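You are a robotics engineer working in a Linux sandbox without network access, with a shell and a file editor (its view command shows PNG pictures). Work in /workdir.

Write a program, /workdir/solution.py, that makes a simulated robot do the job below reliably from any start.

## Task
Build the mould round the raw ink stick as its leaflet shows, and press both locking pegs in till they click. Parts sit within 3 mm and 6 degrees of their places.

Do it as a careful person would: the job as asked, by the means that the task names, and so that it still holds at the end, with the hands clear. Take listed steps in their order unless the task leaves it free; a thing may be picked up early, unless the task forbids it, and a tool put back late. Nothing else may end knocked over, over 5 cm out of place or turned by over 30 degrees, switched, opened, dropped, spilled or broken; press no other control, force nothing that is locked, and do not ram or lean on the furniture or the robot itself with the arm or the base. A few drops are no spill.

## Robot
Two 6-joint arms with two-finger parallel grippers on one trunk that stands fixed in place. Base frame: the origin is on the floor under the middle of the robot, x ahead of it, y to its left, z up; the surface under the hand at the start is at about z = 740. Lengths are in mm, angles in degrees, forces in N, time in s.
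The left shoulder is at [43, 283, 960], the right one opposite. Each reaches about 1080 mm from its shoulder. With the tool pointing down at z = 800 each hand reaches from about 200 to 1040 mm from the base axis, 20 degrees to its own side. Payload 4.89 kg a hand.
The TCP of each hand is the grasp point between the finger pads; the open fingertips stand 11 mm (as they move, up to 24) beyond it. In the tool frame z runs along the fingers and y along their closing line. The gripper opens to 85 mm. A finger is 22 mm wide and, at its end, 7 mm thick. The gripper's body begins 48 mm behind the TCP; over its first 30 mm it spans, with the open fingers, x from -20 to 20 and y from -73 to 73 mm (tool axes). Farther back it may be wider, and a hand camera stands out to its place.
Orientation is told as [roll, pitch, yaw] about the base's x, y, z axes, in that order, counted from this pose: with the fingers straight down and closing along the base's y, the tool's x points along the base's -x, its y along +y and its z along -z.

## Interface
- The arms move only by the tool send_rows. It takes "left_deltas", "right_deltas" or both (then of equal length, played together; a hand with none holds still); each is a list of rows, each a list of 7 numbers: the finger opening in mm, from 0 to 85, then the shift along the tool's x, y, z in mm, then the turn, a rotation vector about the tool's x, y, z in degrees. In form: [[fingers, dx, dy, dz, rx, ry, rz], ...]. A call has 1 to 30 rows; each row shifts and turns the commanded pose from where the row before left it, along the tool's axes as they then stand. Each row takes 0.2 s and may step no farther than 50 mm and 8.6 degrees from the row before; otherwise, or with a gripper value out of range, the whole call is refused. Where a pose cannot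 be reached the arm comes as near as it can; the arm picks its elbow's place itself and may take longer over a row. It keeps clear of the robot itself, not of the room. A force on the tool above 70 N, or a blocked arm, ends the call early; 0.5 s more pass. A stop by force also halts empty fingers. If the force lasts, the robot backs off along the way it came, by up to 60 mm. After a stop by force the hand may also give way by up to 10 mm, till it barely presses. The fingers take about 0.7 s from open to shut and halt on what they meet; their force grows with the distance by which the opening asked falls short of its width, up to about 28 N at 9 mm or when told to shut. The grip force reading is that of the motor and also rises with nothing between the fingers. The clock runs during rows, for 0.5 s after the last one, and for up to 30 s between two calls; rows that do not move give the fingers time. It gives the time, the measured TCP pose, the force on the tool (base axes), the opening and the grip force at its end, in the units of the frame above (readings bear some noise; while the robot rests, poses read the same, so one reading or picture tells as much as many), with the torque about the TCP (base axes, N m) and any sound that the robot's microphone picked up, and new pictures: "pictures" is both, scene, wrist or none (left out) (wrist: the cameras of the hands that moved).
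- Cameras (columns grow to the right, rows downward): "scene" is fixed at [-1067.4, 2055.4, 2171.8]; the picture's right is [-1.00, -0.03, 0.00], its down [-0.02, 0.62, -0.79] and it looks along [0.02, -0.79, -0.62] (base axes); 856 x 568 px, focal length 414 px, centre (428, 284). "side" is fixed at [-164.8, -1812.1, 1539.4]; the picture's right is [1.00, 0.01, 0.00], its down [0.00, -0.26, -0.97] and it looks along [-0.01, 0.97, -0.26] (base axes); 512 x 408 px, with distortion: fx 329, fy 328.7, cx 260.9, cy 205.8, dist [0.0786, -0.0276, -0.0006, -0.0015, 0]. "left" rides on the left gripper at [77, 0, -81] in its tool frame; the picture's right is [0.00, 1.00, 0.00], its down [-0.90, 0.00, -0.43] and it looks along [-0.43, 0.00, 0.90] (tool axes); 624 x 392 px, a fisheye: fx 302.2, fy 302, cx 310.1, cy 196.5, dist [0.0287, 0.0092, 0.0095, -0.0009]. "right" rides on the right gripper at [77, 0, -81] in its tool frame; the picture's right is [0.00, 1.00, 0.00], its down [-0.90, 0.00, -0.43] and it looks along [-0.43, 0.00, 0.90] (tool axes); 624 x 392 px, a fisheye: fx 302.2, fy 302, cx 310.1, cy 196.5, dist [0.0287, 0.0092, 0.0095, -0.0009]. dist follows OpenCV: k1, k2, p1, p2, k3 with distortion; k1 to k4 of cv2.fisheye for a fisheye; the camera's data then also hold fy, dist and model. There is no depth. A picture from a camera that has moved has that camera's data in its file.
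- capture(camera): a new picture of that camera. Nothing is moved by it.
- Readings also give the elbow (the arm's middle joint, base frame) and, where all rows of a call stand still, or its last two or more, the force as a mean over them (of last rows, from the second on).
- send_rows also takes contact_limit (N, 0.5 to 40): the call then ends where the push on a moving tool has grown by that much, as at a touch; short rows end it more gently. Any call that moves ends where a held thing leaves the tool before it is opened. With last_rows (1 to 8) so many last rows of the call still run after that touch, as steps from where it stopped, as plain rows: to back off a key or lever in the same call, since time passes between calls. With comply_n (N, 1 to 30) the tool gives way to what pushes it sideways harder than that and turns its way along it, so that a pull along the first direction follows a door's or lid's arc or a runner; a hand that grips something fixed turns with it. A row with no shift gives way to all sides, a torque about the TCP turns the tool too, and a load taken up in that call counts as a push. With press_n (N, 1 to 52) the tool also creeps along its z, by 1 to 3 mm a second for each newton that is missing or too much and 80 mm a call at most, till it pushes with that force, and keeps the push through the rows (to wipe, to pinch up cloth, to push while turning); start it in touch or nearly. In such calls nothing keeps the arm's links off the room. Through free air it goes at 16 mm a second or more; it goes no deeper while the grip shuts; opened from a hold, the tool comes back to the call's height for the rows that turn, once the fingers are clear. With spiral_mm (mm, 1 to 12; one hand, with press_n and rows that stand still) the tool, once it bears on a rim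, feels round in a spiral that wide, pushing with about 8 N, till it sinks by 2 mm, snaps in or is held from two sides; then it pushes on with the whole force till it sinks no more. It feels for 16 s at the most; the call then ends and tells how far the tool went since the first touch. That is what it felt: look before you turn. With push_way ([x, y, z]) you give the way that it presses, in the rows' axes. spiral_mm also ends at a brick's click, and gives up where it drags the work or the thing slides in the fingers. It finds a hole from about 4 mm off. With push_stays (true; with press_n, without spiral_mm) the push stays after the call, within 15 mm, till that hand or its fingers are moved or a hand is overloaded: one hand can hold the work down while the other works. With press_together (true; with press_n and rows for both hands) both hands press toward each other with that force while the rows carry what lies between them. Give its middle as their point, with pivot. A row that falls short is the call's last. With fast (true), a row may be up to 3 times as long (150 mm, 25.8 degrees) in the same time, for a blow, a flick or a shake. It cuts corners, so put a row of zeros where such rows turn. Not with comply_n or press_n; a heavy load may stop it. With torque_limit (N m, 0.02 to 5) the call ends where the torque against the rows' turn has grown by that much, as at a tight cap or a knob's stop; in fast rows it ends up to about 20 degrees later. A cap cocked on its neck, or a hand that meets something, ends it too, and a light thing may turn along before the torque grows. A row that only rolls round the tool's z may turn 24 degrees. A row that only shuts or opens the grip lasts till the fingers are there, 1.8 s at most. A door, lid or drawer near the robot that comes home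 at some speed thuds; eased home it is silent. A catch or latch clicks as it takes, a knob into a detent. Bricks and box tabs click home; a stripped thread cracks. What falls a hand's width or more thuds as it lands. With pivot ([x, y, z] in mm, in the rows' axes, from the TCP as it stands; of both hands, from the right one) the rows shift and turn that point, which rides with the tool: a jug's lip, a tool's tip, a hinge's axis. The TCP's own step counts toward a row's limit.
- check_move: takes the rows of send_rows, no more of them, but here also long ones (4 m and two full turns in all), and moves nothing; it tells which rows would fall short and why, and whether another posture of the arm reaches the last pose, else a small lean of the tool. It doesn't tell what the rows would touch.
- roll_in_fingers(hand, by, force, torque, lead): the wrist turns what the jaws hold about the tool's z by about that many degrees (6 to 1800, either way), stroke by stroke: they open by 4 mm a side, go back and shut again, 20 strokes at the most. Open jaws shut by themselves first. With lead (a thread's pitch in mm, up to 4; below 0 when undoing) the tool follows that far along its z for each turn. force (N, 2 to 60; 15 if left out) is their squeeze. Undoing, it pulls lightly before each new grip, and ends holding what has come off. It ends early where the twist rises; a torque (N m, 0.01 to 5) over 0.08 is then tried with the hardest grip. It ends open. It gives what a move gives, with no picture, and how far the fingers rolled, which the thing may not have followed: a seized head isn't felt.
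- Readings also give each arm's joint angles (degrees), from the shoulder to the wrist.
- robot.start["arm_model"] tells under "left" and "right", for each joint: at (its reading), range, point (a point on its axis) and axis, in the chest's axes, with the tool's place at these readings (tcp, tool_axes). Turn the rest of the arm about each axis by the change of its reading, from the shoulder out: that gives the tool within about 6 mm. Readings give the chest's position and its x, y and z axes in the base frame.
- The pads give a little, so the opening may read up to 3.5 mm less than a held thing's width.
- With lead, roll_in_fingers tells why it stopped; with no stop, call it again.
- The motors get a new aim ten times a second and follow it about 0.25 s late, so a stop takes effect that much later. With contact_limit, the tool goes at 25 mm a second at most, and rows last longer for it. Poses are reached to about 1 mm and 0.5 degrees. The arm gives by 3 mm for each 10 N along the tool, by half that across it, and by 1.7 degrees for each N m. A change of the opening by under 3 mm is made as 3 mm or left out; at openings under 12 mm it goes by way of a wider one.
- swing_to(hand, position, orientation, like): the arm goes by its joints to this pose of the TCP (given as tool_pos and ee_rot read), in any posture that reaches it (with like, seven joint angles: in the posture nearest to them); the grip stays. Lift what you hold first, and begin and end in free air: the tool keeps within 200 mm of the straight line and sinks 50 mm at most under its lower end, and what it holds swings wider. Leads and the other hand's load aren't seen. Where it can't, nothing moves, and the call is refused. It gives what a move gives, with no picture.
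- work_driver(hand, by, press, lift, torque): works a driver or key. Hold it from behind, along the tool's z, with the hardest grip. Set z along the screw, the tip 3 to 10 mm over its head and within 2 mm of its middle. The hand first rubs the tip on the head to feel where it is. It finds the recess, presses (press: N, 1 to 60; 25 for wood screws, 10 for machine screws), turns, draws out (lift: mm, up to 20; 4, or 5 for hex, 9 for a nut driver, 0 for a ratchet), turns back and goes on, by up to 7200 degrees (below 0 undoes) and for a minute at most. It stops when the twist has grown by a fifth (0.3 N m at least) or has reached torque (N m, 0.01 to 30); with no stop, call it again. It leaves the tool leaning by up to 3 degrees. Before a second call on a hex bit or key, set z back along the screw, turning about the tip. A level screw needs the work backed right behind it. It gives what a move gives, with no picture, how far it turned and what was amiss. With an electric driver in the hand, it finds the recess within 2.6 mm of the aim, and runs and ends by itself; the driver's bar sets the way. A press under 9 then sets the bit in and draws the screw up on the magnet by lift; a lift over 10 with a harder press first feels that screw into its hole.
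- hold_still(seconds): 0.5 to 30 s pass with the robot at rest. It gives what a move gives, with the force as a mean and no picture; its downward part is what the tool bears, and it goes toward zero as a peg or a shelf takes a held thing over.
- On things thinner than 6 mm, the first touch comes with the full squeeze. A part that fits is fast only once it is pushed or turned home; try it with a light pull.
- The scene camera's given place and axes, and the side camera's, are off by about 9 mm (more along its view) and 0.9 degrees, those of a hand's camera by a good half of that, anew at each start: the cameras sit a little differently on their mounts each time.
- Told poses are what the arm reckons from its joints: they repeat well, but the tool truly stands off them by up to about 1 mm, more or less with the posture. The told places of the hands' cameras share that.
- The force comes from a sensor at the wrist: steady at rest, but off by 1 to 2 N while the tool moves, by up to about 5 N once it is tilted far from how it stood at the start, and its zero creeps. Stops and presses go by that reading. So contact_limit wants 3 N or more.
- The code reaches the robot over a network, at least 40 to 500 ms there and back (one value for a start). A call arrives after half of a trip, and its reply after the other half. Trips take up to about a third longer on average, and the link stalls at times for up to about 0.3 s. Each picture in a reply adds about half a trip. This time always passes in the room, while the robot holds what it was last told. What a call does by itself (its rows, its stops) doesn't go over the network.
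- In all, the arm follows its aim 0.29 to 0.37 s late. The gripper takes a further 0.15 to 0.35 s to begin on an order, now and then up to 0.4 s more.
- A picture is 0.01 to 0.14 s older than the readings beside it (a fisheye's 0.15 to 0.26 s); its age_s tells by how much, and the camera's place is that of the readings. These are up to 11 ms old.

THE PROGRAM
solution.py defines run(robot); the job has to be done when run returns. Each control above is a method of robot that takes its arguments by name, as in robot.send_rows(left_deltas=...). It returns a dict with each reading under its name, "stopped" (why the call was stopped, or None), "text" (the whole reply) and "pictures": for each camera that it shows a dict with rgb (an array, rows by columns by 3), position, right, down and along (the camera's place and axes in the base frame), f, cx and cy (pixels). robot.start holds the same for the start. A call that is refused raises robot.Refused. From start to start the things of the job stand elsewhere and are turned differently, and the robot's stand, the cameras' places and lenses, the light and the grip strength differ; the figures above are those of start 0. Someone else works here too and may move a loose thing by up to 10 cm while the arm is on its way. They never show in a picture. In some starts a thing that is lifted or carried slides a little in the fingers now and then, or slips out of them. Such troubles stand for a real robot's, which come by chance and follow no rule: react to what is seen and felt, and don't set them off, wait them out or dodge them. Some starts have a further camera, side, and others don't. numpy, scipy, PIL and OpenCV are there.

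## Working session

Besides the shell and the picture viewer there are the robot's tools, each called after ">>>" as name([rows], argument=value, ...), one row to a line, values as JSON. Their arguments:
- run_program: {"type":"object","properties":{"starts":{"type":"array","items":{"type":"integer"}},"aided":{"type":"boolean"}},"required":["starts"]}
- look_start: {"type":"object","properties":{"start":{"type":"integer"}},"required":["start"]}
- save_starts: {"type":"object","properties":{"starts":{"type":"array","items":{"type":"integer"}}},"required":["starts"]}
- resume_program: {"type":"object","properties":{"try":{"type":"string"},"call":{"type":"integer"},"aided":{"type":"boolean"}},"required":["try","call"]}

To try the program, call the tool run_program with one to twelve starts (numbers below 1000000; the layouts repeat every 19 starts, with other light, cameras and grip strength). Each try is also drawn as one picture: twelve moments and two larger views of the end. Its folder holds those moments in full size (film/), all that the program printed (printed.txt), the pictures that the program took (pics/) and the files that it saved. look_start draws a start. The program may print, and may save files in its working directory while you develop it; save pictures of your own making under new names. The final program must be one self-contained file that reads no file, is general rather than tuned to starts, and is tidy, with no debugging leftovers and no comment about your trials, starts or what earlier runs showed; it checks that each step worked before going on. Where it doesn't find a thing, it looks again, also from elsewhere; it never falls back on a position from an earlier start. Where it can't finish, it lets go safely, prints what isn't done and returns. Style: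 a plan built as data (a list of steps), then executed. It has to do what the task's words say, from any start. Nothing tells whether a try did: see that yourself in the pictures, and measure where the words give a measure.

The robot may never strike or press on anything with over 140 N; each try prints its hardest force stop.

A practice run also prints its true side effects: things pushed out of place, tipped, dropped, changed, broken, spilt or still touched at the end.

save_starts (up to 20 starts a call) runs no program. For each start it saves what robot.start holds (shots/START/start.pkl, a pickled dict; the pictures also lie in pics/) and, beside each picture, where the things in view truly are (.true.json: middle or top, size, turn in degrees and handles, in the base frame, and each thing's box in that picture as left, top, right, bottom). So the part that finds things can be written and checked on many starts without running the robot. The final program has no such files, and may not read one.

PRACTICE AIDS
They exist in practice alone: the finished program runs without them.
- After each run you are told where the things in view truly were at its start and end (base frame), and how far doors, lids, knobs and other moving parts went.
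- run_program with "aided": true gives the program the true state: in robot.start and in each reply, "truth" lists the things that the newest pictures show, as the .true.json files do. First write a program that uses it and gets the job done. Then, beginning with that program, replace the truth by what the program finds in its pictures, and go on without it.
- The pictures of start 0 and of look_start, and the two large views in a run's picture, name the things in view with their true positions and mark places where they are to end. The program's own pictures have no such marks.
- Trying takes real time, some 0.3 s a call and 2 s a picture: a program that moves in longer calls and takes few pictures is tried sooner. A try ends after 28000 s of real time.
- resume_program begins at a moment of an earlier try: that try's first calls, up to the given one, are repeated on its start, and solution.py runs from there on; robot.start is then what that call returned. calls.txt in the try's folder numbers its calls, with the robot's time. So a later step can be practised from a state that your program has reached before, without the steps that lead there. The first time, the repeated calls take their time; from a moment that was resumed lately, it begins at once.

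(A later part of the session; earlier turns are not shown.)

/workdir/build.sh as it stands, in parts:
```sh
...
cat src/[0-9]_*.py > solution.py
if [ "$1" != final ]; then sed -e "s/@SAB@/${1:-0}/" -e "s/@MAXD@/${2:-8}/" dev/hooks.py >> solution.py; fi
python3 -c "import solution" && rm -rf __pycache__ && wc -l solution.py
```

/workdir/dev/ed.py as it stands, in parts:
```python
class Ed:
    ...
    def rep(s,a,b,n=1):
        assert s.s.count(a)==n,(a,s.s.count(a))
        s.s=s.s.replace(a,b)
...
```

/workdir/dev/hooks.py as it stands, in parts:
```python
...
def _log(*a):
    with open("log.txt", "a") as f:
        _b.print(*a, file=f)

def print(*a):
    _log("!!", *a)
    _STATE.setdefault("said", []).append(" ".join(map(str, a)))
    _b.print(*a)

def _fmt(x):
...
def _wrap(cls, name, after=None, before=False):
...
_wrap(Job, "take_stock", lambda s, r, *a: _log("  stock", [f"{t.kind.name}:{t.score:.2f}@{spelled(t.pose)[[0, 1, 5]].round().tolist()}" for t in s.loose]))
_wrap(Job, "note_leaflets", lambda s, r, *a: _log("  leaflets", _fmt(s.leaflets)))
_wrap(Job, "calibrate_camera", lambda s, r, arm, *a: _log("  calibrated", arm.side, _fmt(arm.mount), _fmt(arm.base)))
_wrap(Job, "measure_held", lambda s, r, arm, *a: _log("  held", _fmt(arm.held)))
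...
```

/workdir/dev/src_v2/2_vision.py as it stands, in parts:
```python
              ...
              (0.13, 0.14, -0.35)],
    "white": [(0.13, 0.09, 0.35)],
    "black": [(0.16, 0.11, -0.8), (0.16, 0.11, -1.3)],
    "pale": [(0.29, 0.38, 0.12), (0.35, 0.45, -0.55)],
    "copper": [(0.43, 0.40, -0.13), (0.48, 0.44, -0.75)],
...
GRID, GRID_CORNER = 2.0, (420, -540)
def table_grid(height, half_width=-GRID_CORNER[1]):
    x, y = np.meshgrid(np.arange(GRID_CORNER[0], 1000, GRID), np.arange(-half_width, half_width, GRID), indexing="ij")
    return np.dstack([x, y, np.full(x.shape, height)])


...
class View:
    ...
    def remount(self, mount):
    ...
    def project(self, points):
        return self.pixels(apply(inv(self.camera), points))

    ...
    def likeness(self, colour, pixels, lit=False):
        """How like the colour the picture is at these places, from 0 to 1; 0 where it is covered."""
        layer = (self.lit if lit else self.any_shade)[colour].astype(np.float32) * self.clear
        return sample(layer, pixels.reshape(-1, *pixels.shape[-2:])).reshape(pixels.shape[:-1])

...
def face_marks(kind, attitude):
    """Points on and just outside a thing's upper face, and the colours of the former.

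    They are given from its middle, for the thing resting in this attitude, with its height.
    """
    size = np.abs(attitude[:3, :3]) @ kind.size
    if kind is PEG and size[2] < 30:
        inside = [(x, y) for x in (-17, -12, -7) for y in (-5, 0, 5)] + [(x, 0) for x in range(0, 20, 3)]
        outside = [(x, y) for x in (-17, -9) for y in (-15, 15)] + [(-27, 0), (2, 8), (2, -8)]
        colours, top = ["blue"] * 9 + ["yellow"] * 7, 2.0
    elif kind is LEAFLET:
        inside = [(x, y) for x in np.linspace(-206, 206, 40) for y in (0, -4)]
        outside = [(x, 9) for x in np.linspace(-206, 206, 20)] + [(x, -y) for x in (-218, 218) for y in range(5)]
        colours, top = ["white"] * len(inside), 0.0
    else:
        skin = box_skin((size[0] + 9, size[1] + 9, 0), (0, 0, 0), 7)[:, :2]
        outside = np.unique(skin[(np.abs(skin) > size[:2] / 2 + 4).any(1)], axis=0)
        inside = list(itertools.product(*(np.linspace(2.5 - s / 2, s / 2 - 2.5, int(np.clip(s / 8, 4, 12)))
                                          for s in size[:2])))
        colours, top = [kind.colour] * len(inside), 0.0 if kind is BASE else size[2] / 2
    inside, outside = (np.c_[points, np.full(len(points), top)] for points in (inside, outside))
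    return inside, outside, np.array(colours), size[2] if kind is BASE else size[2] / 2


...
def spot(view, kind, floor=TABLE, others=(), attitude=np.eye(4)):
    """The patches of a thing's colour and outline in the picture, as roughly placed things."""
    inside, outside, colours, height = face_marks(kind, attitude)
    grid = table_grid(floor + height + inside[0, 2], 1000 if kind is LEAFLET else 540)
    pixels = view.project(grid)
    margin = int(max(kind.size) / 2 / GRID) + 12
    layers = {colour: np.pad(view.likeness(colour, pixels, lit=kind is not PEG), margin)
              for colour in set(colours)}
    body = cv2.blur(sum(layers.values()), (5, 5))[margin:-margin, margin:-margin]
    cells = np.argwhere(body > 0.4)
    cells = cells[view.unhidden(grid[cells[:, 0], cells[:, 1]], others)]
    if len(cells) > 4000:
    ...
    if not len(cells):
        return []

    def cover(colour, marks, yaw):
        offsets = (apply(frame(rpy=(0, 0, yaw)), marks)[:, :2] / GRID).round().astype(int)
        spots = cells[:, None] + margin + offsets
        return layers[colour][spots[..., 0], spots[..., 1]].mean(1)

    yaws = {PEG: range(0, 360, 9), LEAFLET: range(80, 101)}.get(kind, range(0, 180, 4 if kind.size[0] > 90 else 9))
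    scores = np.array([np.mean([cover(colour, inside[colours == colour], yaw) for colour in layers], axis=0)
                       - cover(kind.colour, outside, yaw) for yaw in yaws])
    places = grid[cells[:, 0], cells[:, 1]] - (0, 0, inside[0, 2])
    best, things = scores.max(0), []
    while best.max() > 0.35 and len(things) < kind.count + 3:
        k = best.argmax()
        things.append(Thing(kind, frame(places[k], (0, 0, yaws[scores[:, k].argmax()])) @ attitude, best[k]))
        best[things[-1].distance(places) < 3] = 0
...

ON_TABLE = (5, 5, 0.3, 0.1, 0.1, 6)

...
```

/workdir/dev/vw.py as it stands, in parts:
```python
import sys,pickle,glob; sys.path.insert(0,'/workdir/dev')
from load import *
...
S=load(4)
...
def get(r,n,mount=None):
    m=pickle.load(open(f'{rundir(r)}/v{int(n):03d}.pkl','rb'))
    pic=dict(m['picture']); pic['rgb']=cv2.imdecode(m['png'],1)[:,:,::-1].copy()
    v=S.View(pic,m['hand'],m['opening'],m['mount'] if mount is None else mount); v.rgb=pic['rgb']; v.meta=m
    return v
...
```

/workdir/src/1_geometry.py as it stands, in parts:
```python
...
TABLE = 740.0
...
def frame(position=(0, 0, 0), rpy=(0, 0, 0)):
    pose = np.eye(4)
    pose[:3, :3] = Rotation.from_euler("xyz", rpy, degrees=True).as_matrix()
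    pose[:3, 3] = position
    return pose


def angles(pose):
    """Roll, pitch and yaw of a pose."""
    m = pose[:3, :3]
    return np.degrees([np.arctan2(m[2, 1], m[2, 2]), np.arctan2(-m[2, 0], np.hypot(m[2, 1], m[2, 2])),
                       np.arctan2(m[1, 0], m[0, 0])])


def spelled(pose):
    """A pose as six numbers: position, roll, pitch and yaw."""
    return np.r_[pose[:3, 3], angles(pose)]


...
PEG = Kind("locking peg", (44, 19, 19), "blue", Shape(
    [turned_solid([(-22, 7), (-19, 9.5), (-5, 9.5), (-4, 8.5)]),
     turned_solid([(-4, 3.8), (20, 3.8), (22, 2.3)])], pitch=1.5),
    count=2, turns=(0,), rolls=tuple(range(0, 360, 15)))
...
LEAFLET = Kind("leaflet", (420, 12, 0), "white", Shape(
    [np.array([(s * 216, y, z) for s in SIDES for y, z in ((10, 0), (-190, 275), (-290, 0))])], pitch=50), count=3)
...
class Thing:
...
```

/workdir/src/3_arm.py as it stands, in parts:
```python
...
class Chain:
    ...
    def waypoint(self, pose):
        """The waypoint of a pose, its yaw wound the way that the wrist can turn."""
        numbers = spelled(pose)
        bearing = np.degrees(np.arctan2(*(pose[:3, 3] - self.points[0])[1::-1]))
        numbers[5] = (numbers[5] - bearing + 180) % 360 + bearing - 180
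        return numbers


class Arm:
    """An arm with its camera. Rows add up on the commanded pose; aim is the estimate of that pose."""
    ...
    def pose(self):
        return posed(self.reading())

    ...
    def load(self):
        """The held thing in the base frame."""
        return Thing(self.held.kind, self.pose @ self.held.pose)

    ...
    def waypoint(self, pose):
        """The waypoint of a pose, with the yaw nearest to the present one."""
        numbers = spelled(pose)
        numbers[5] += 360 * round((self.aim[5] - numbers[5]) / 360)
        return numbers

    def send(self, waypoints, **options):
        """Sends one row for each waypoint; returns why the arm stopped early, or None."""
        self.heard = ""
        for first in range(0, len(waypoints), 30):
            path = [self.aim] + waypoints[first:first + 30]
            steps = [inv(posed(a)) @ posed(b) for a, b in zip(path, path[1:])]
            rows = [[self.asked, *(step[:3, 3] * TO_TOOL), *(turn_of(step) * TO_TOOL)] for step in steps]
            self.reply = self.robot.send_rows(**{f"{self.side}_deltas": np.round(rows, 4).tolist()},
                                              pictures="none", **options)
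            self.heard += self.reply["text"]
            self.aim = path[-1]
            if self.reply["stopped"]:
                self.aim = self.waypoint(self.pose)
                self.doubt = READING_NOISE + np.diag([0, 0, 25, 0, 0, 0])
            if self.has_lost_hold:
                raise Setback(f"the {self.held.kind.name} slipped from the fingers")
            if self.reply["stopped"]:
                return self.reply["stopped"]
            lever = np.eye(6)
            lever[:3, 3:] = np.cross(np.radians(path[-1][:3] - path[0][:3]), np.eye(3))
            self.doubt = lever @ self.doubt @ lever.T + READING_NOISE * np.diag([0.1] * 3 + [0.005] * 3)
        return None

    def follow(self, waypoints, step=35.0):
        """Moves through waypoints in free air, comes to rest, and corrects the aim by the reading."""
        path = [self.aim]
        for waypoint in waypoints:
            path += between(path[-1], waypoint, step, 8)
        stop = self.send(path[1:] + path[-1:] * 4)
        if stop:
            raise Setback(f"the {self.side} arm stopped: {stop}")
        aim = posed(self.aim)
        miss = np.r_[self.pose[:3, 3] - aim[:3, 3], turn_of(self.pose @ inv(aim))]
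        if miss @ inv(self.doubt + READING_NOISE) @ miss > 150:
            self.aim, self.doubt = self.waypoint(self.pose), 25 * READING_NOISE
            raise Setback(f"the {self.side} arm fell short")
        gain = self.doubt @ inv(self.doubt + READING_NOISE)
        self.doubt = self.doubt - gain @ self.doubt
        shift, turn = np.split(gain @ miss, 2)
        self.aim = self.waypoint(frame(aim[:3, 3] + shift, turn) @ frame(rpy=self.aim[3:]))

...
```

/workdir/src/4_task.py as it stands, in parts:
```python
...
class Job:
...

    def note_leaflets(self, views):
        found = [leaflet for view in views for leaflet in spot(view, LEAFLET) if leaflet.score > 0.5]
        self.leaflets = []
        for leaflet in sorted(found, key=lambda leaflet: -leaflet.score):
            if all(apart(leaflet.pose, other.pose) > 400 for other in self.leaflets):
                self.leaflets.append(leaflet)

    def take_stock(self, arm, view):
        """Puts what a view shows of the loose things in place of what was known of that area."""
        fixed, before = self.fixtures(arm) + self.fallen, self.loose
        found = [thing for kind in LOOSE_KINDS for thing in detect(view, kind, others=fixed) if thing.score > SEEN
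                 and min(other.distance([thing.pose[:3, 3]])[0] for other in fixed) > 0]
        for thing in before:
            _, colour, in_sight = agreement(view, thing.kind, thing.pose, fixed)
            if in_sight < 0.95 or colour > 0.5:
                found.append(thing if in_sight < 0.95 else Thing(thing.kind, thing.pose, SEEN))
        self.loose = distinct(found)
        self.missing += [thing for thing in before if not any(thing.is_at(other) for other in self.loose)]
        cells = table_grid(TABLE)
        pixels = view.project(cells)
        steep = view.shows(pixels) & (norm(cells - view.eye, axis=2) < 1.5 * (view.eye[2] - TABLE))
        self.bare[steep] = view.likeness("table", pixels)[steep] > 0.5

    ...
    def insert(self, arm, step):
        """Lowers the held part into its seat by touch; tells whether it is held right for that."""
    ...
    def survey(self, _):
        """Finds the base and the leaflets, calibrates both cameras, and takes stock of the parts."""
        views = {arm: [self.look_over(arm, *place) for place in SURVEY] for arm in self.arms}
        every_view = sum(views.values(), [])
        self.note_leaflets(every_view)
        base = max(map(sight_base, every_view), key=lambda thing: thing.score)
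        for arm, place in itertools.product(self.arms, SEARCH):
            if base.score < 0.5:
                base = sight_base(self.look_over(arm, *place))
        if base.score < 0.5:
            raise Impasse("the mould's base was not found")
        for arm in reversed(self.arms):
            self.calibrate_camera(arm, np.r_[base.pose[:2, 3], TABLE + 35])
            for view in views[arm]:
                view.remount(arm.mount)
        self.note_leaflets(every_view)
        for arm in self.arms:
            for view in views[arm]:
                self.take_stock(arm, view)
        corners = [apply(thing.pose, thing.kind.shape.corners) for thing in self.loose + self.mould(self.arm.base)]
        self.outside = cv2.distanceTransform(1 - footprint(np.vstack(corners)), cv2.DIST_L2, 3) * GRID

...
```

View /workdir/view/v.png

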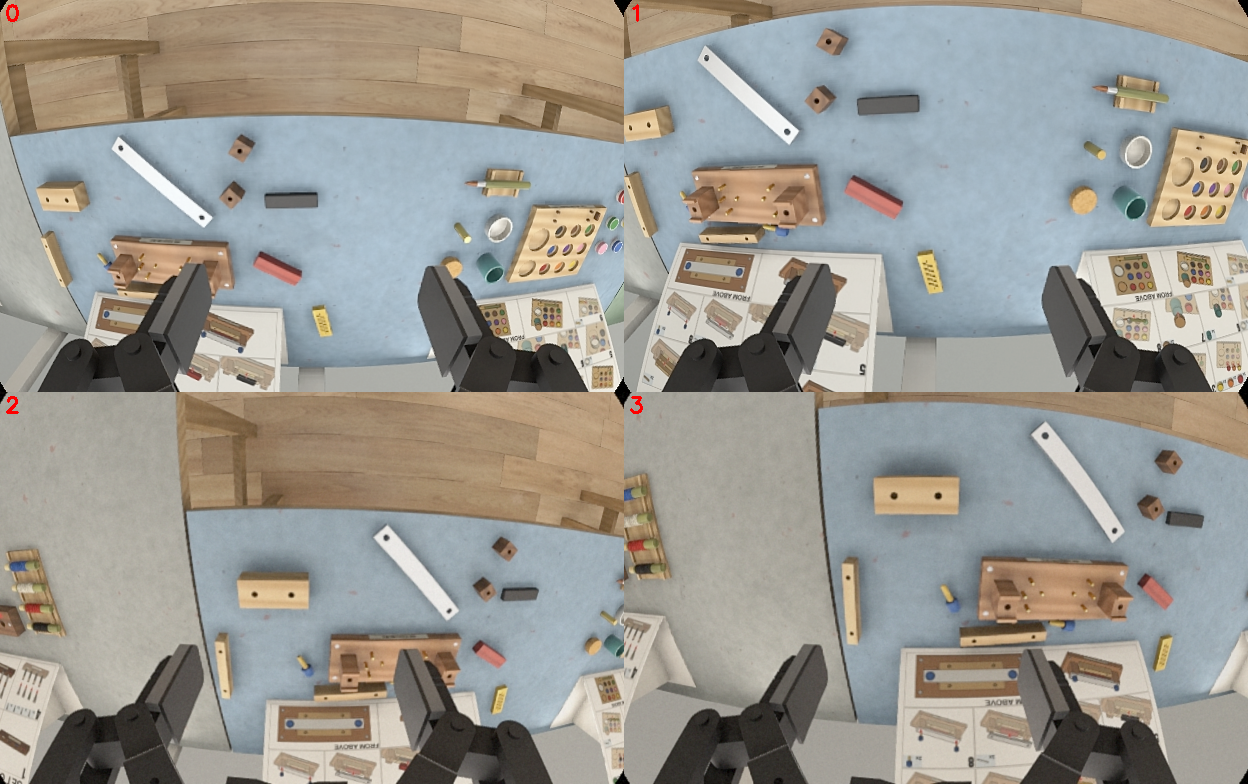

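```bash
cd /workdir && python3 - <<'E'
import sys; sys.path.insert(0,'/workdir/dev')
from ed import Ed
with Ed('src/2_vision.py') as rep:
    rep('''    "white": [(0.13, 0.09, 0.35)],
''','''    "white": [(0.13, 0.09, 0.35)],
    "paper": [(0.13, 0.09, 0.35), (0.13, 0.12, 0.05), (0.13, 0.14, -0.35)],
''')
    rep('''    elif kind is LEAFLET:
        inside = [(x, y) for x in np.linspace(-206, 206, 40) for y in (0, -4)]
        outside = [(x, 9) for x in np.linspace(-206, 206, 20)] + [(x, -y) for x in (-218, 218) for y in range(5)]
        colours, top = ["white"] * len(inside), 0.0
''','')
    rep('''    grid = table_grid(floor + height + inside[0, 2], 1000 if kind is LEAFLET else 540)''','''    grid = table_grid(floor + height + inside[0, 2])''')
    rep('''    yaws = {PEG: range(0, 360, 9), LEAFLET: range(80, 101)}.get(kind, range(0, 180, 4 if kind.size[0] > 90 else 9))''',
        '''    yaws = range(0, 360 if kind is PEG else 180, 4 if kind.size[0] > 90 else 9)''')
    rep('''ON_TABLE = (5''','''def spot_leaflets(views):
    """The standing leaflets, each known by its foot: a long line with paper behind it and the table before it."""
    grid, foot = table_grid(TABLE, 1000), 0
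    for view in views:
        pixels = view.project(grid)
        paper, table = view.likeness("paper", pixels), view.likeness("table", pixels)
        foot = np.maximum(foot, paper * np.roll(table * (1 - paper), 5, axis=0))
    yaws, scores, half = range(80, 101), [], int(LEAFLET.size[0] / 2 / GRID)
    for yaw in yaws:
        rise = round(half / np.tan(np.radians(yaw)))
        line = cv2.line(np.zeros((41, 2 * half + 1), np.float32), (0, 20 - rise), (2 * half, 20 + rise), 1)
        scores.append(cv2.filter2D(foot, -1, line / line.sum(), borderType=cv2.BORDER_CONSTANT))
    scores, leaflets = np.array(scores), []
    while scores.max() > 0.55:
        turn, row, column = np.unravel_index(scores.argmax(), scores.shape)
        leaflets.append(Thing(LEAFLET, frame(grid[row, column], (0, 0, yaws[turn])), scores.max()))
        scores[:, max(0, row - 25):, max(0, column - 2 * half):column + 2 * half] = 0
    return leaflets


ON_TABLE = (5''')
with Ed('src/4_task.py') as rep:
    s=rep.__self__.s
    a=s.index('    def note_leaflets('); b=s.index('    def take_stock(')
    rep(s[a:b],'')
    rep('self.note_leaflets(every_view)','self.leaflets = spot_leaflets(every_view)',2)
with Ed('src/3_arm.py') as rep:
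    rep('''                self.aim = self.waypoint(self.pose)
                self.doubt''','''                self.aim = self.chain.waypoint(self.pose)
                self.doubt''')
    rep('''self.aim, self.doubt = self.waypoint(self.pose), 25''','''self.aim, self.doubt = self.chain.waypoint(self.pose), 25''')
with Ed('dev/hooks.py') as rep:
    rep('''_wrap(Job, "note_leaflets", lambda s, r, *a: _log("  leaflets", _fmt(s.leaflets)))
''','''_wrap(Job, "survey", lambda s, r, *a: _log("  leaflets", _fmt(s.leaflets)))
_follow = Arm.follow
def _follow2(self, waypoints, step=35.0):
    start, doubt = self.aim, np.sqrt(np.diag(self.doubt))
    try:
        return _follow(self, waypoints, step)
    except Setback as e:
        _log("  FOLLOW", e, "from", _fmt(start), "to", _fmt(waypoints[-1]), "at", _fmt(self.pose), "doubt", doubt.round(2).tolist(), "joints", self.reply[self.side + "_joint angles"], "F", self.reply[self.side + "_wrist_force"], self.reply["stopped"])
        raise
Arm.follow = _follow2
''')
E
cat > dev/t_leaf.py <<'E'
import sys; sys.path.insert(0,'/workdir/dev')
from vw import *
import os,time
for d in sorted(glob.glob('/workdir/runs/0*')):
    run=os.path.basename(d)
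    if not os.path.exists(d+'/v020.pkl') or int(run[:3])<9: continue
    late=[pickle.load(open(f'{d}/v{k:03d}.pkl','rb')) for k in range(4,21)]
    mounts={m['side']:m['mount'] for m in late}
    raw=[get(run,n) for n in range(4)]
    t=time.time(); a=S.spot_leaflets(raw); t=time.time()-t
    for v in raw: v.remount(mounts[v.meta['side']])
    b=S.spot_leaflets(raw)
    f=lambda L:' '.join(f"{l.score:.2f}@{l.pose[0,3]:.0f},{l.pose[1,3]:.0f},{S.angles(l.pose)[2]:.0f}" for l in L)
    print(run,int(run.split('start')[1])%19,'| raw',f(a),'| cal',f(b),'| old',[S.spelled(p)[[0,1,5]].round().astype(int).tolist() for p in late[-1]['leaflets']])
E
python3 dev/t_leaf.py
```

```text
009_start0 0 | raw 0.99@858,72,91 0.89@846,780,89 0.61@668,-2,100 | cal 1.00@862,64,90 0.88@852,746,90 | old [[864, 76, 90]]
009_start1 1 | raw 1.00@814,-108,90 1.00@800,634,90 | cal 1.00@814,-106,90 1.00@802,638,90 | old [[812, -108, 89]]
009_start2 2 | raw 1.00@800,68,89 0.88@798,730,90 | cal 1.00@802,76,88 0.88@802,740,90 | old [[804, 72, 87]]
009_start3 3 | raw 1.00@812,-16,90 0.99@794,722,91 0.61@582,42,86 | cal 1.00@814,-10,90 0.99@800,732,90 | old [[816, -24, 89]]
010_start1 1 | raw 1.00@814,-108,90 1.00@800,630,90 0.55@472,-382,83 | cal 1.00@814,-106,90 1.00@800,632,90 0.55@472,-384,83 | old [[812, -108, 90]]
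010_start4 4 | raw 0.95@870,50,90 0.92@858,772,90 | cal 0.95@864,50,90 0.93@852,768,90 | old [[868, 64, 87]]
011_start1 1 | raw 1.00@814,-108,90 1.00@800,636,90 0.55@472,-380,84 | cal 1.00@814,-106,90 1.00@802,638,90 0.55@472,-382,84 | old [[812, -108, 89]]
011_start6 6 | raw 0.99@904,780,90 0.97@910,54,90 | cal 1.00@912,50,90 0.98@900,782,90 | old [[904, 748, 88], [912, 0, 90]]
012_start100 5 | raw 1.00@870,-6,90 0.98@858,730,90 0.68@608,-112,84 | cal 1.00@864,-2,90 0.98@852,734,90 0.63@616,2,83 | old [[864, -8, 89], [852, 708, 90]]
012_start101 6 | raw 0.96@918,54,89 0.92@888,776,90 0.72@636,-94,90 | cal 0.97@918,56,89 0.95@902,784,90 0.62@646,-70,90 | old []
012_start102 7 | raw 1.00@776,-120,90 1.00@794,634,90 | cal 1.00@782,-116,90 1.00@800,632,90 | old [[784, -128, 89], [816, 768, 90]]
012_start103 8 | raw 1.00@806,-72,91 1.00@800,684,90 | cal 1.00@806,-78,91 1.00@800,682,90 | old [[800, 656, 89], [896, -196, 93]]
013_start104 9 | raw 1.00@804,118,92 0.73@806,788,89 | cal 1.00@804,106,92 0.71@802,716,90 | old [[896, -4, 97]]
013_start105 10 | raw 1.00@854,-66,91 1.00@854,680,90 0.59@648,74,84 | cal 1.00@858,-52,92 1.00@852,684,90 0.56@654,144,88 | old [[860, -60, 91], [852, 684, 90]]
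013_start106 11 | raw 1.00@800,64,89 1.00@810,678,89 0.56@560,-120,86 | cal 1.00@800,64,89 1.00@800,682,90 0.59@560,-134,86 | old [[796, 40, 88], [800, 688, 90]]
013_start107 12 | raw 1.00@808,-48,90 0.99@790,670,90 | cal 1.00@808,-48,90 0.99@802,682,90 | old [[812, -56, 89], [804, 668, 89]]
013_start108 13 | raw 1.00@810,72,90 0.87@792,732,90 | cal 1.00@814,68,90 0.87@798,730,90 | old [[816, 64, 88], [804, 768, 89], [780, -880, 91]]
013_start109 14 | raw 0.99@804,10,89 0.89@808,738,90 | cal 0.99@804,8,89 0.89@802,738,90 | old [[804, 768, 90], [892, -112, 89]]
013_start110 15 | raw 1.00@842,108,92 0.83@850,770,90 0.56@662,154,89 | cal 1.00@840,116,92 0.84@852,772,90 0.56@662,158,89 | old [[828, -740, 91]]
013_start111 16 | raw 1.00@812,-118,89 1.00@808,642,89 | cal 1.00@816,-128,89 1.00@802,630,90 | old []
014_start1 1 | raw 1.00@814,-108,90 1.00@800,624,90 | cal 1.00@814,-104,90 1.00@802,638,90 0.55@472,-384,83 | old [[812, -108, 89]]
014_start3 3 | raw 1.00@812,-16,90 0.98@794,722,91 0.61@582,44,86 | cal 1.00@816,-18,90 0.99@798,732,90 0.55@586,46,88 | old [[816, -24, 89]]
015_start106 11 | raw 1.00@800,62,89 1.00@812,680,90 0.55@560,-126,86 | cal 1.00@800,62,89 1.00@800,684,90 0.58@558,-142,87 | old [[796, 40, 88], [804, 672, 89]]
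015_start112 17 | raw 0.99@914,718,89 0.84@912,-70,90 | cal 1.00@902,684,90 0.82@912,-66,91 | old [[920, 832, 90]]
015_start113 18 | raw 1.00@812,24,92 0.89@798,730,90 0.61@540,-82,86 | cal 1.00@812,30,91 0.91@802,744,90 0.61@540,-82,86 | old [[812, 28, 91], [804, 768, 89]]
015_start114 0 | raw 0.96@866,60,91 0.94@858,778,90 | cal 1.00@866,56,91 0.97@848,756,90 | old [[864, 60, 90], [852, 772, 89]]
015_start115 1 | raw 1.00@812,-108,90 0.99@798,634,90 0.61@476,-326,85 | cal 1.00@812,-108,90 1.00@800,636,90 0.61@474,-332,87 | old [[812, -92, 89]]
015_start118 4 | raw 1.00@866,44,90 0.95@850,770,90 | cal 1.00@866,42,90 0.95@850,770,90 | old [[864, 56, 90], [852, 684, 89]]
```

```bash
cd /workdir && wc -l src/*.py && cat build.sh && cat src/1_geometry.py
```

```text
  348 src/1_geometry.py
  468 src/2_vision.py
  168 src/3_arm.py
  609 src/4_task.py
 1593 total
#!/bin/bash
# build.sh [final | drop_rate [max_drops]]
cd /workdir
cat src/[0-9]_*.py > solution.py
if [ "$1" != final ]; then sed -e "s/@SAB@/${1:-0}/" -e "s/@MAXD@/${2:-8}/" dev/hooks.py >> solution.py; fi
python3 -c "import solution" && rm -rf __pycache__ && wc -l solution.py
"""Builds the ink stick mould in the order of its leaflet and locks it with the two pegs.

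Each hand camera is first calibrated on the mould's base. Every part is then found by its colour,
measured by fitting its edges, measured again in the fingers, and lowered into its seat by touch.
Lengths are in mm, angles in degrees. A pose is a 4 x 4 matrix. A hand's frame has its origin at
the TCP, z from the fingers to the wrist, y along the closing line and the camera towards -x.
"""
import itertools
from contextlib import suppress
from dataclasses import dataclass
from functools import lru_cache

import cv2
import numpy as np
from numpy.linalg import inv, norm
from scipy.ndimage import maximum_filter1d
from scipy.optimize import least_squares
from scipy.spatial import ConvexHull
from scipy.spatial.transform import Rotation

TABLE = 740.0


class Setback(Exception):
    """A move or a check failed; the step may be tried again."""


class Impasse(Setback):
    """A setback that trying again is not likely to mend."""


def best(choices):
    """Of (merit, choice) pairs, the choice with the most merit; None if there is none."""
    return max(choices, key=lambda pair: pair[0], default=(0, None))[1]


# ---------------------------------------------------------------- geometry

def frame(position=(0, 0, 0), rpy=(0, 0, 0)):
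    pose = np.eye(4)
    pose[:3, :3] = Rotation.from_euler("xyz", rpy, degrees=True).as_matrix()
    pose[:3, 3] = position
    return pose


def angles(pose):
    """Roll, pitch and yaw of a pose."""
    m = pose[:3, :3]
    return np.degrees([np.arctan2(m[2, 1], m[2, 2]), np.arctan2(-m[2, 0], np.hypot(m[2, 1], m[2, 2])),
                       np.arctan2(m[1, 0], m[0, 0])])


def spelled(pose):
    """A pose as six numbers: position, roll, pitch and yaw."""
    return np.r_[pose[:3, 3], angles(pose)]


def posed(numbers):
    return frame(numbers[:3], numbers[3:])


def turn_of(pose):
    return Rotation.from_matrix(pose[:3, :3]).as_rotvec(degrees=True)


def apply(pose, points):
    return np.asarray(points, float) @ pose[:3, :3].T + pose[:3, 3]


def raised(pose, height):
    return frame((0, 0, height)) @ pose


def apart(a, b):
    return norm(a[:3, 3] - b[:3, 3])


def moved(pose, shift):
    return frame(shift) @ pose


def askew(a, b):
    return norm(turn_of(a @ inv(b)))


def tilt(pose):
    return np.degrees(np.arccos(np.clip(pose[2, 2], -1, 1)))


def box(size, centre=(0, 0, 0)):
    return np.array(list(itertools.product((-0.5, 0.5), repeat=3))) * size + centre


def rounded_box(size, radius):
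    arc = [(np.cos(a), np.sin(a), 0) for a in np.radians((0, 30, 60))]
    ways = [np.roll(way, axis) for way in arc for axis in range(3)]
    return np.vstack([box(np.array(size) - 2 * radius * (1 - way)) for way in ways])


def turned_solid(profile):
    """Corners of a body of revolution about x, from its (x, radius) pairs."""
    around = np.radians(np.arange(0, 360, 15))
    return np.array([(x, r * np.cos(a), r * np.sin(a)) for x, r in profile for a in around])


def box_skin(size, centre, pitch):
    """Points that cover the faces of a box."""
    axes = [np.linspace(-0.5, 0.5, max(2, int(np.ceil(s / pitch)) + 1)) for s in size]
    grid = np.stack(np.meshgrid(*axes), -1).reshape(-1, 3)
    return grid[np.abs(grid).max(1) > 0.499] * size + centre


class Shape:
    """Convex solids and flat circles, with points along their edges to be sought in pictures."""

    def __init__(self, solids, circles=(), pitch=2.5):
        self.corners = np.vstack(solids)
        self.radius = norm(self.corners, axis=1).max()
        self.planes, rows = [], []
        for corners in solids:
            hull = ConvexHull(corners)
            self.planes.append(np.unique(hull.equations.round(5), axis=0))
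            normals = hull.equations[:, :3]
            for face, neighbours in enumerate(hull.neighbors):
                for opposite, other in enumerate(neighbours):
                    if other > face and normals[face] @ normals[other] < 0.9999:
                        a, b = corners[np.delete(hull.simplices[face], opposite)]
                        count = max(1, round(norm(b - a) / pitch))
                        rows += [np.r_[a + (b - a) * (i + 0.5) / count, (b - a) / norm(b - a),
                                       normals[face], normals[other]] for i in range(count)]
        for x, y, z, radius in circles:
            up = np.sign(z) or 1.0
            for a in np.linspace(0, 2 * np.pi, 16, endpoint=False):
                c, s = np.cos(a), np.sin(a)
                rows.append([x + radius * c, y + radius * s, z, -s, c, 0, 0, 0, up, 0, 0, up])
        self.points, self.tangents, self.normals_a, self.normals_b = np.split(np.array(rows), 4, axis=1)
        agree = (self.normals_a * self.normals_b).sum(1)
        self.sharp = (agree < 0.3) | (agree > 0.9999)

    def distance(self, points):
        """How far points lie outside the shape at least (all in the shape's frame)."""
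        return np.min([(points @ planes[:, :3].T + planes[:, 3]).max(1) for planes in self.planes], axis=0)

    def hides(self, points, eye):
        """Which points the shape hides from the eye (all in the shape's frame)."""
        way = eye - points
        way /= norm(way, axis=1, keepdims=True)
        hidden = np.zeros(len(points), bool)
        for planes in self.planes:
            slope = way @ planes[:, :3].T + 1e-9
            crossing = -(points @ planes[:, :3].T + planes[:, 3]) / slope
            enter = np.where(slope < 0, crossing, 0).max(1).clip(0)
            leave = np.where(slope > 0, crossing, np.inf).min(1)
            hidden |= leave > enter + 1.5
        return hidden

    def outline(self, eye):
        """Indices of the edge points that show as edges from the eye (in the shape's frame)."""
        way = eye - self.points
        way /= norm(way, axis=1, keepdims=True)
        a, b = (way * self.normals_a).sum(1), (way * self.normals_b).sum(1)
        front, back = np.maximum(a, b), np.minimum(a, b)
        index = np.nonzero(np.where(self.sharp, front > 0.15, (front > 0) & (back <= 0)))[0]
        return index[~self.hides(self.points[index], eye)]


# ---------------------------------------------------------------- the things

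@dataclass(eq=False)
class Kind:
    """A sort of thing. Its frame lies in its middle, with x along it and z up."""
    name: str
    size: tuple
    colour: str
    shape: Shape
    count: int = 1
    bite: float = 9.0    # how far the fingertips reach down its sides
    turns: tuple = (0, 180)    # turns about z that leave it the same
    rolls: tuple = (0, 180)    # turns about x that leave it the same

    @property
    def symmetries(self):
        return [frame(rpy=(roll, 0, turn)) for roll in self.rolls for turn in self.turns]

    def half_height(self, attitude):
        return np.abs(attitude[2, :3]) @ self.size / 2


def drilled(name, size, colour, holes, radius, **more):
    circles = [(x, 0, side * size[2] / 2, radius) for x in holes for side in (-1, 1)]
    return Kind(name, size, colour, Shape([box(size)], circles), **more)


SIDES = (-1, 1)
POST_AT, POST_TOP, LIP_TOP, PLATE = 83.0, 43.0, 50.0, (223.4, 89.3, 20.0)

# The base's frame lies in the middle of the plate's upper face.
BASE = Kind("base", PLATE, "copper", Shape(
    [box(PLATE, (0, 0, -10))]
    + [box((25.7, 37.3, POST_TOP), (s * POST_AT, 0, POST_TOP / 2)) for s in SIDES]
    + [box((25.7, 4.85, 7), (s * POST_AT, t * 16.25, 46.4)) for s in SIDES for t in SIDES],
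    [(s * POST_AT, 0, POST_TOP, 4.2) for s in SIDES]
    + [(s * 102, t * 33.95, 1.0, 3.8) for s in SIDES for t in SIDES], pitch=3.5))
DIE = Kind("carved die", (80, 24, 12), "yellow", Shape([box((79.8, 23.9, 12))]), rolls=(0,))
END = drilled("end block", (24, 24, 28), "brown", (0,), 3.35, count=2, turns=(0, 90, 180, 270))
CHEEK = drilled("side cheek", (130, 16, 28), "pale", (-45, 45), 3.25, count=2, bite=12.0)
INK = Kind("ink stick", (77, 22, 12), "black", Shape([rounded_box((76.8, 21.6, 12), 2.3)]), bite=6.5)
RED = Kind("pressing block", (80, 24, 18), "red", Shape([rounded_box((79.9, 23.8, 18), 1.5)]), bite=11.0)
YOKE = drilled("yoke", (192, 26, 12), "white", (-POST_AT, POST_AT), 4.5)
HOLDER = drilled("peg holder", (100, 44, 32), "pale", (-26, 26), 4.4)
PEG = Kind("locking peg", (44, 19, 19), "blue", Shape(
    [turned_solid([(-22, 7), (-19, 9.5), (-5, 9.5), (-4, 8.5)]),
     turned_solid([(-4, 3.8), (20, 3.8), (22, 2.3)])], pitch=1.5),
    count=2, turns=(0,), rolls=tuple(range(0, 360, 15)))
# Things that are only kept clear of. The leaflet's frame lies in the middle of its foot.
PINS = Kind("pins", PLATE, "yellow", Shape(
    [box((5, 5, 16.4), (s * u, v, 8.2)) for s in SIDES for u, v in ((52.8, 0), (45, 20.7), (45, -20.7))]))
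LEAFLET = Kind("leaflet", (420, 12, 0), "white", Shape(
    [np.array([(s * 216, y, z) for s in SIDES for y, z in ((10, 0), (-190, 275), (-290, 0))])], pitch=50), count=3)
LOOSE_KINDS = (HOLDER, DIE, END, CHEEK, INK, RED, YOKE, PEG)
# The ways in which a thing can rest: upright, upside down, on its sides and on its ends.
ATTITUDES = [frame(rpy=rpy) for rpy in ((0, 0, 0), (180, 0, 0), (90, 0, 0), (-90, 0, 0), (0, 90, 0), (0, -90, 0))]


@dataclass(eq=False)
class Thing:
    kind: Kind
    pose: np.ndarray
    score: float = 1.0

    def distance(self, points):
        return self.kind.shape.distance(apply(inv(self.pose), points))

    @property
    def top(self):
        return apply(self.pose, self.kind.shape.corners)[:, 2].max()

    def is_at(self, other):
        return self.kind is other.kind and apart(self.pose, other.pose) < 8

    def gap(self, other):
        """The room between two things; below 0 if they run into each other."""
        return min(a.distance(apply(b.pose, np.vstack([b.kind.shape.points, b.kind.shape.points / 2]))).min()
                   for a, b in ((self, other), (other, self)))


def clearance(things, points, enough=40.0, floor=TABLE):
    """The least distance from the points to the table and the things, up to what is enough."""
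    room = min(enough, points[:, 2].min() - floor)
    for thing in things:
        near = norm(points - thing.pose[:3, 3], axis=1) < thing.kind.shape.radius + enough
        if near.any():
            room = min(room, thing.distance(points[near]).min())
    return room


# ---------------------------------------------------------------- the gripper

OPEN, SHUT = 85.0, 0.0
STEEPEST = 70.0    # how far the hand may lean


def leaning_cost(hand):
    return (tilt(hand) / 25) ** 3


def tip_length(opening):
    """How far the fingertips stand beyond the TCP; they swing on links of 57.5 mm."""
    return np.sqrt(57.5 ** 2 - (opening / 2 - 5.7) ** 2) - 33.4


def finger_boxes(opening):
    """(size, centre) of boxes round the pads, knuckles and links, in the hand's frame."""
    half, tip = opening / 2, -tip_length(opening)
    spans = [(22, half, half + 7.5, tip, tip + 38), (24, half + 4, half + 15, tip + 17, tip + 45),
             (30, half + 1, half + 31, tip + 40, tip + 58),
             (40, min(half, 8), max(half + 31, 60), tip + 52, 55)]
    return [((width, outer - inner, top - foot), (0, side * (inner + outer) / 2, (foot + top) / 2))
            for width, inner, outer, foot, top in spans for side in SIDES]


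@lru_cache(maxsize=64)
def gripper_skin(opening):
    """Points that cover the fingers, the gripper's body and the camera, in the hand's frame."""
    body = [((42, 140, 30), (0, 0, 63)), ((78, 130, 30), (0, 0, 93)), ((84, 84, 100), (0, 0, 158)),
            ((64, 70, 56), (-74, 0, 92))]
    return np.vstack([box_skin(size, centre, 5) for size, centre in finger_boxes(opening)]
                     + [box_skin(size, centre, 12) for size, centre in body])


@dataclass(eq=False)
class Grasp:
    pose: np.ndarray    # of the hand, in the thing's frame
    width: float
    cost: float
    moves: float    # how often a part taken like this has to be laid down before it can go to its seat
    rests: tuple = ()    # the attitudes in which it can be laid down


def side_grasps(kind, size, core, middle=(0, 0, 0)):
    """Grasps across a part's size, straight and slanting, with what they cost in firmness.

    The pads have to lie on the core, a box round middle.
    """
    pad = box_skin((20, 0, 36), (0, 0, 19), 2)
    ways = [side * axis for axis in np.eye(3) for side in SIDES]
    for y, z in itertools.permutations(ways, 2):
        width = np.abs(y) @ size
        if y @ z or width > OPEN - 5:
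            continue
        face = np.eye(4)
        face[:3, :3], face[:3, 3] = np.column_stack([np.cross(y, z), y, z]), middle * (y == 0)
        length, _, height = np.abs(face[:3, :3].T) @ core
        seats = kind is not PEG and any(askew(turn, face) < 1 for turn in kind.symmetries)
        shifts = [s for s in range(-96, 97, 4) if abs(s) <= length / 2 - 4 * (length > 20) and (abs(s) < 16 or s % 8 == 0)]
        for shift, bite, slant in itertools.product(shifts, {4.5, 6.5, 9, 12, kind.bite}, (0, -25, 25, -45, 45)):
            tips = frame((shift, 0, height / 2 - bite), (0, slant, 0))
            area = 4.0 * (np.abs(apply(tips, pad)[:, ::2]) <= (length / 2, height / 2)).all(1).sum()
            if area >= min(85, 0.9 * length * height):
                direct = seats and slant == 0 and bite <= kind.bite and abs(shift) <= max(4, min(length / 2 - 12, 56))
                cost = 3 * (kind.bite - bite) + abs(shift) / 4 if direct else max(0, 300 - area) / 12 + abs(shift) / 12
                yield Grasp(face @ tips @ frame((0, 0, tip_length(width))), width, cost + 10 * (width > 70),
                            0 if direct else np.inf)


@lru_cache(maxsize=None)
def grasps(kind):
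    """All ways to take a part, and for each attitude how often it has to be laid down on the way to its seat."""
    if kind is PEG:
        head = frame((-12.5, 0, 0), (0, 45, 180)) @ frame((-3.5, 0, tip_length(19) - 3.5))
        found = [*(Grasp(attitude @ head, 19, 0, 0) for attitude in ATTITUDES[:4]),
                 *side_grasps(kind, kind.size, (14, 5, 5), (-12, 0, 0)),
                 *side_grasps(kind, (OPEN, 7.6, 7.6), (12, 5, 5), (12, 0, 0))]
    else:
        found = list(side_grasps(kind, kind.size, kind.size))
    attitudes = range(4 if kind is PEG else 6)
    for grasp in found:
        skin = apply(grasp.pose, gripper_skin(grasp.width))
        grasp.rests = [k for k in attitudes if tilt(ATTITUDES[k] @ grasp.pose) < STEEPEST
                       and (skin @ ATTITUDES[k][2, :3]).min() > 1.5 - kind.half_height(ATTITUDES[k])]
    for _ in range(3):
        to_go = {k: min((grasp.moves for grasp in found if k in grasp.rests), default=np.inf) for k in attitudes}
        for grasp in found:
            grasp.moves = min([grasp.moves] + [1 + to_go[k] for k in grasp.rests])
    for grasp in found:
        grasp.cost += min((leaning_cost(ATTITUDES[k] @ grasp.pose) for k in grasp.rests if to_go[k] < grasp.moves),
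                          default=0)
    return found, to_go
```

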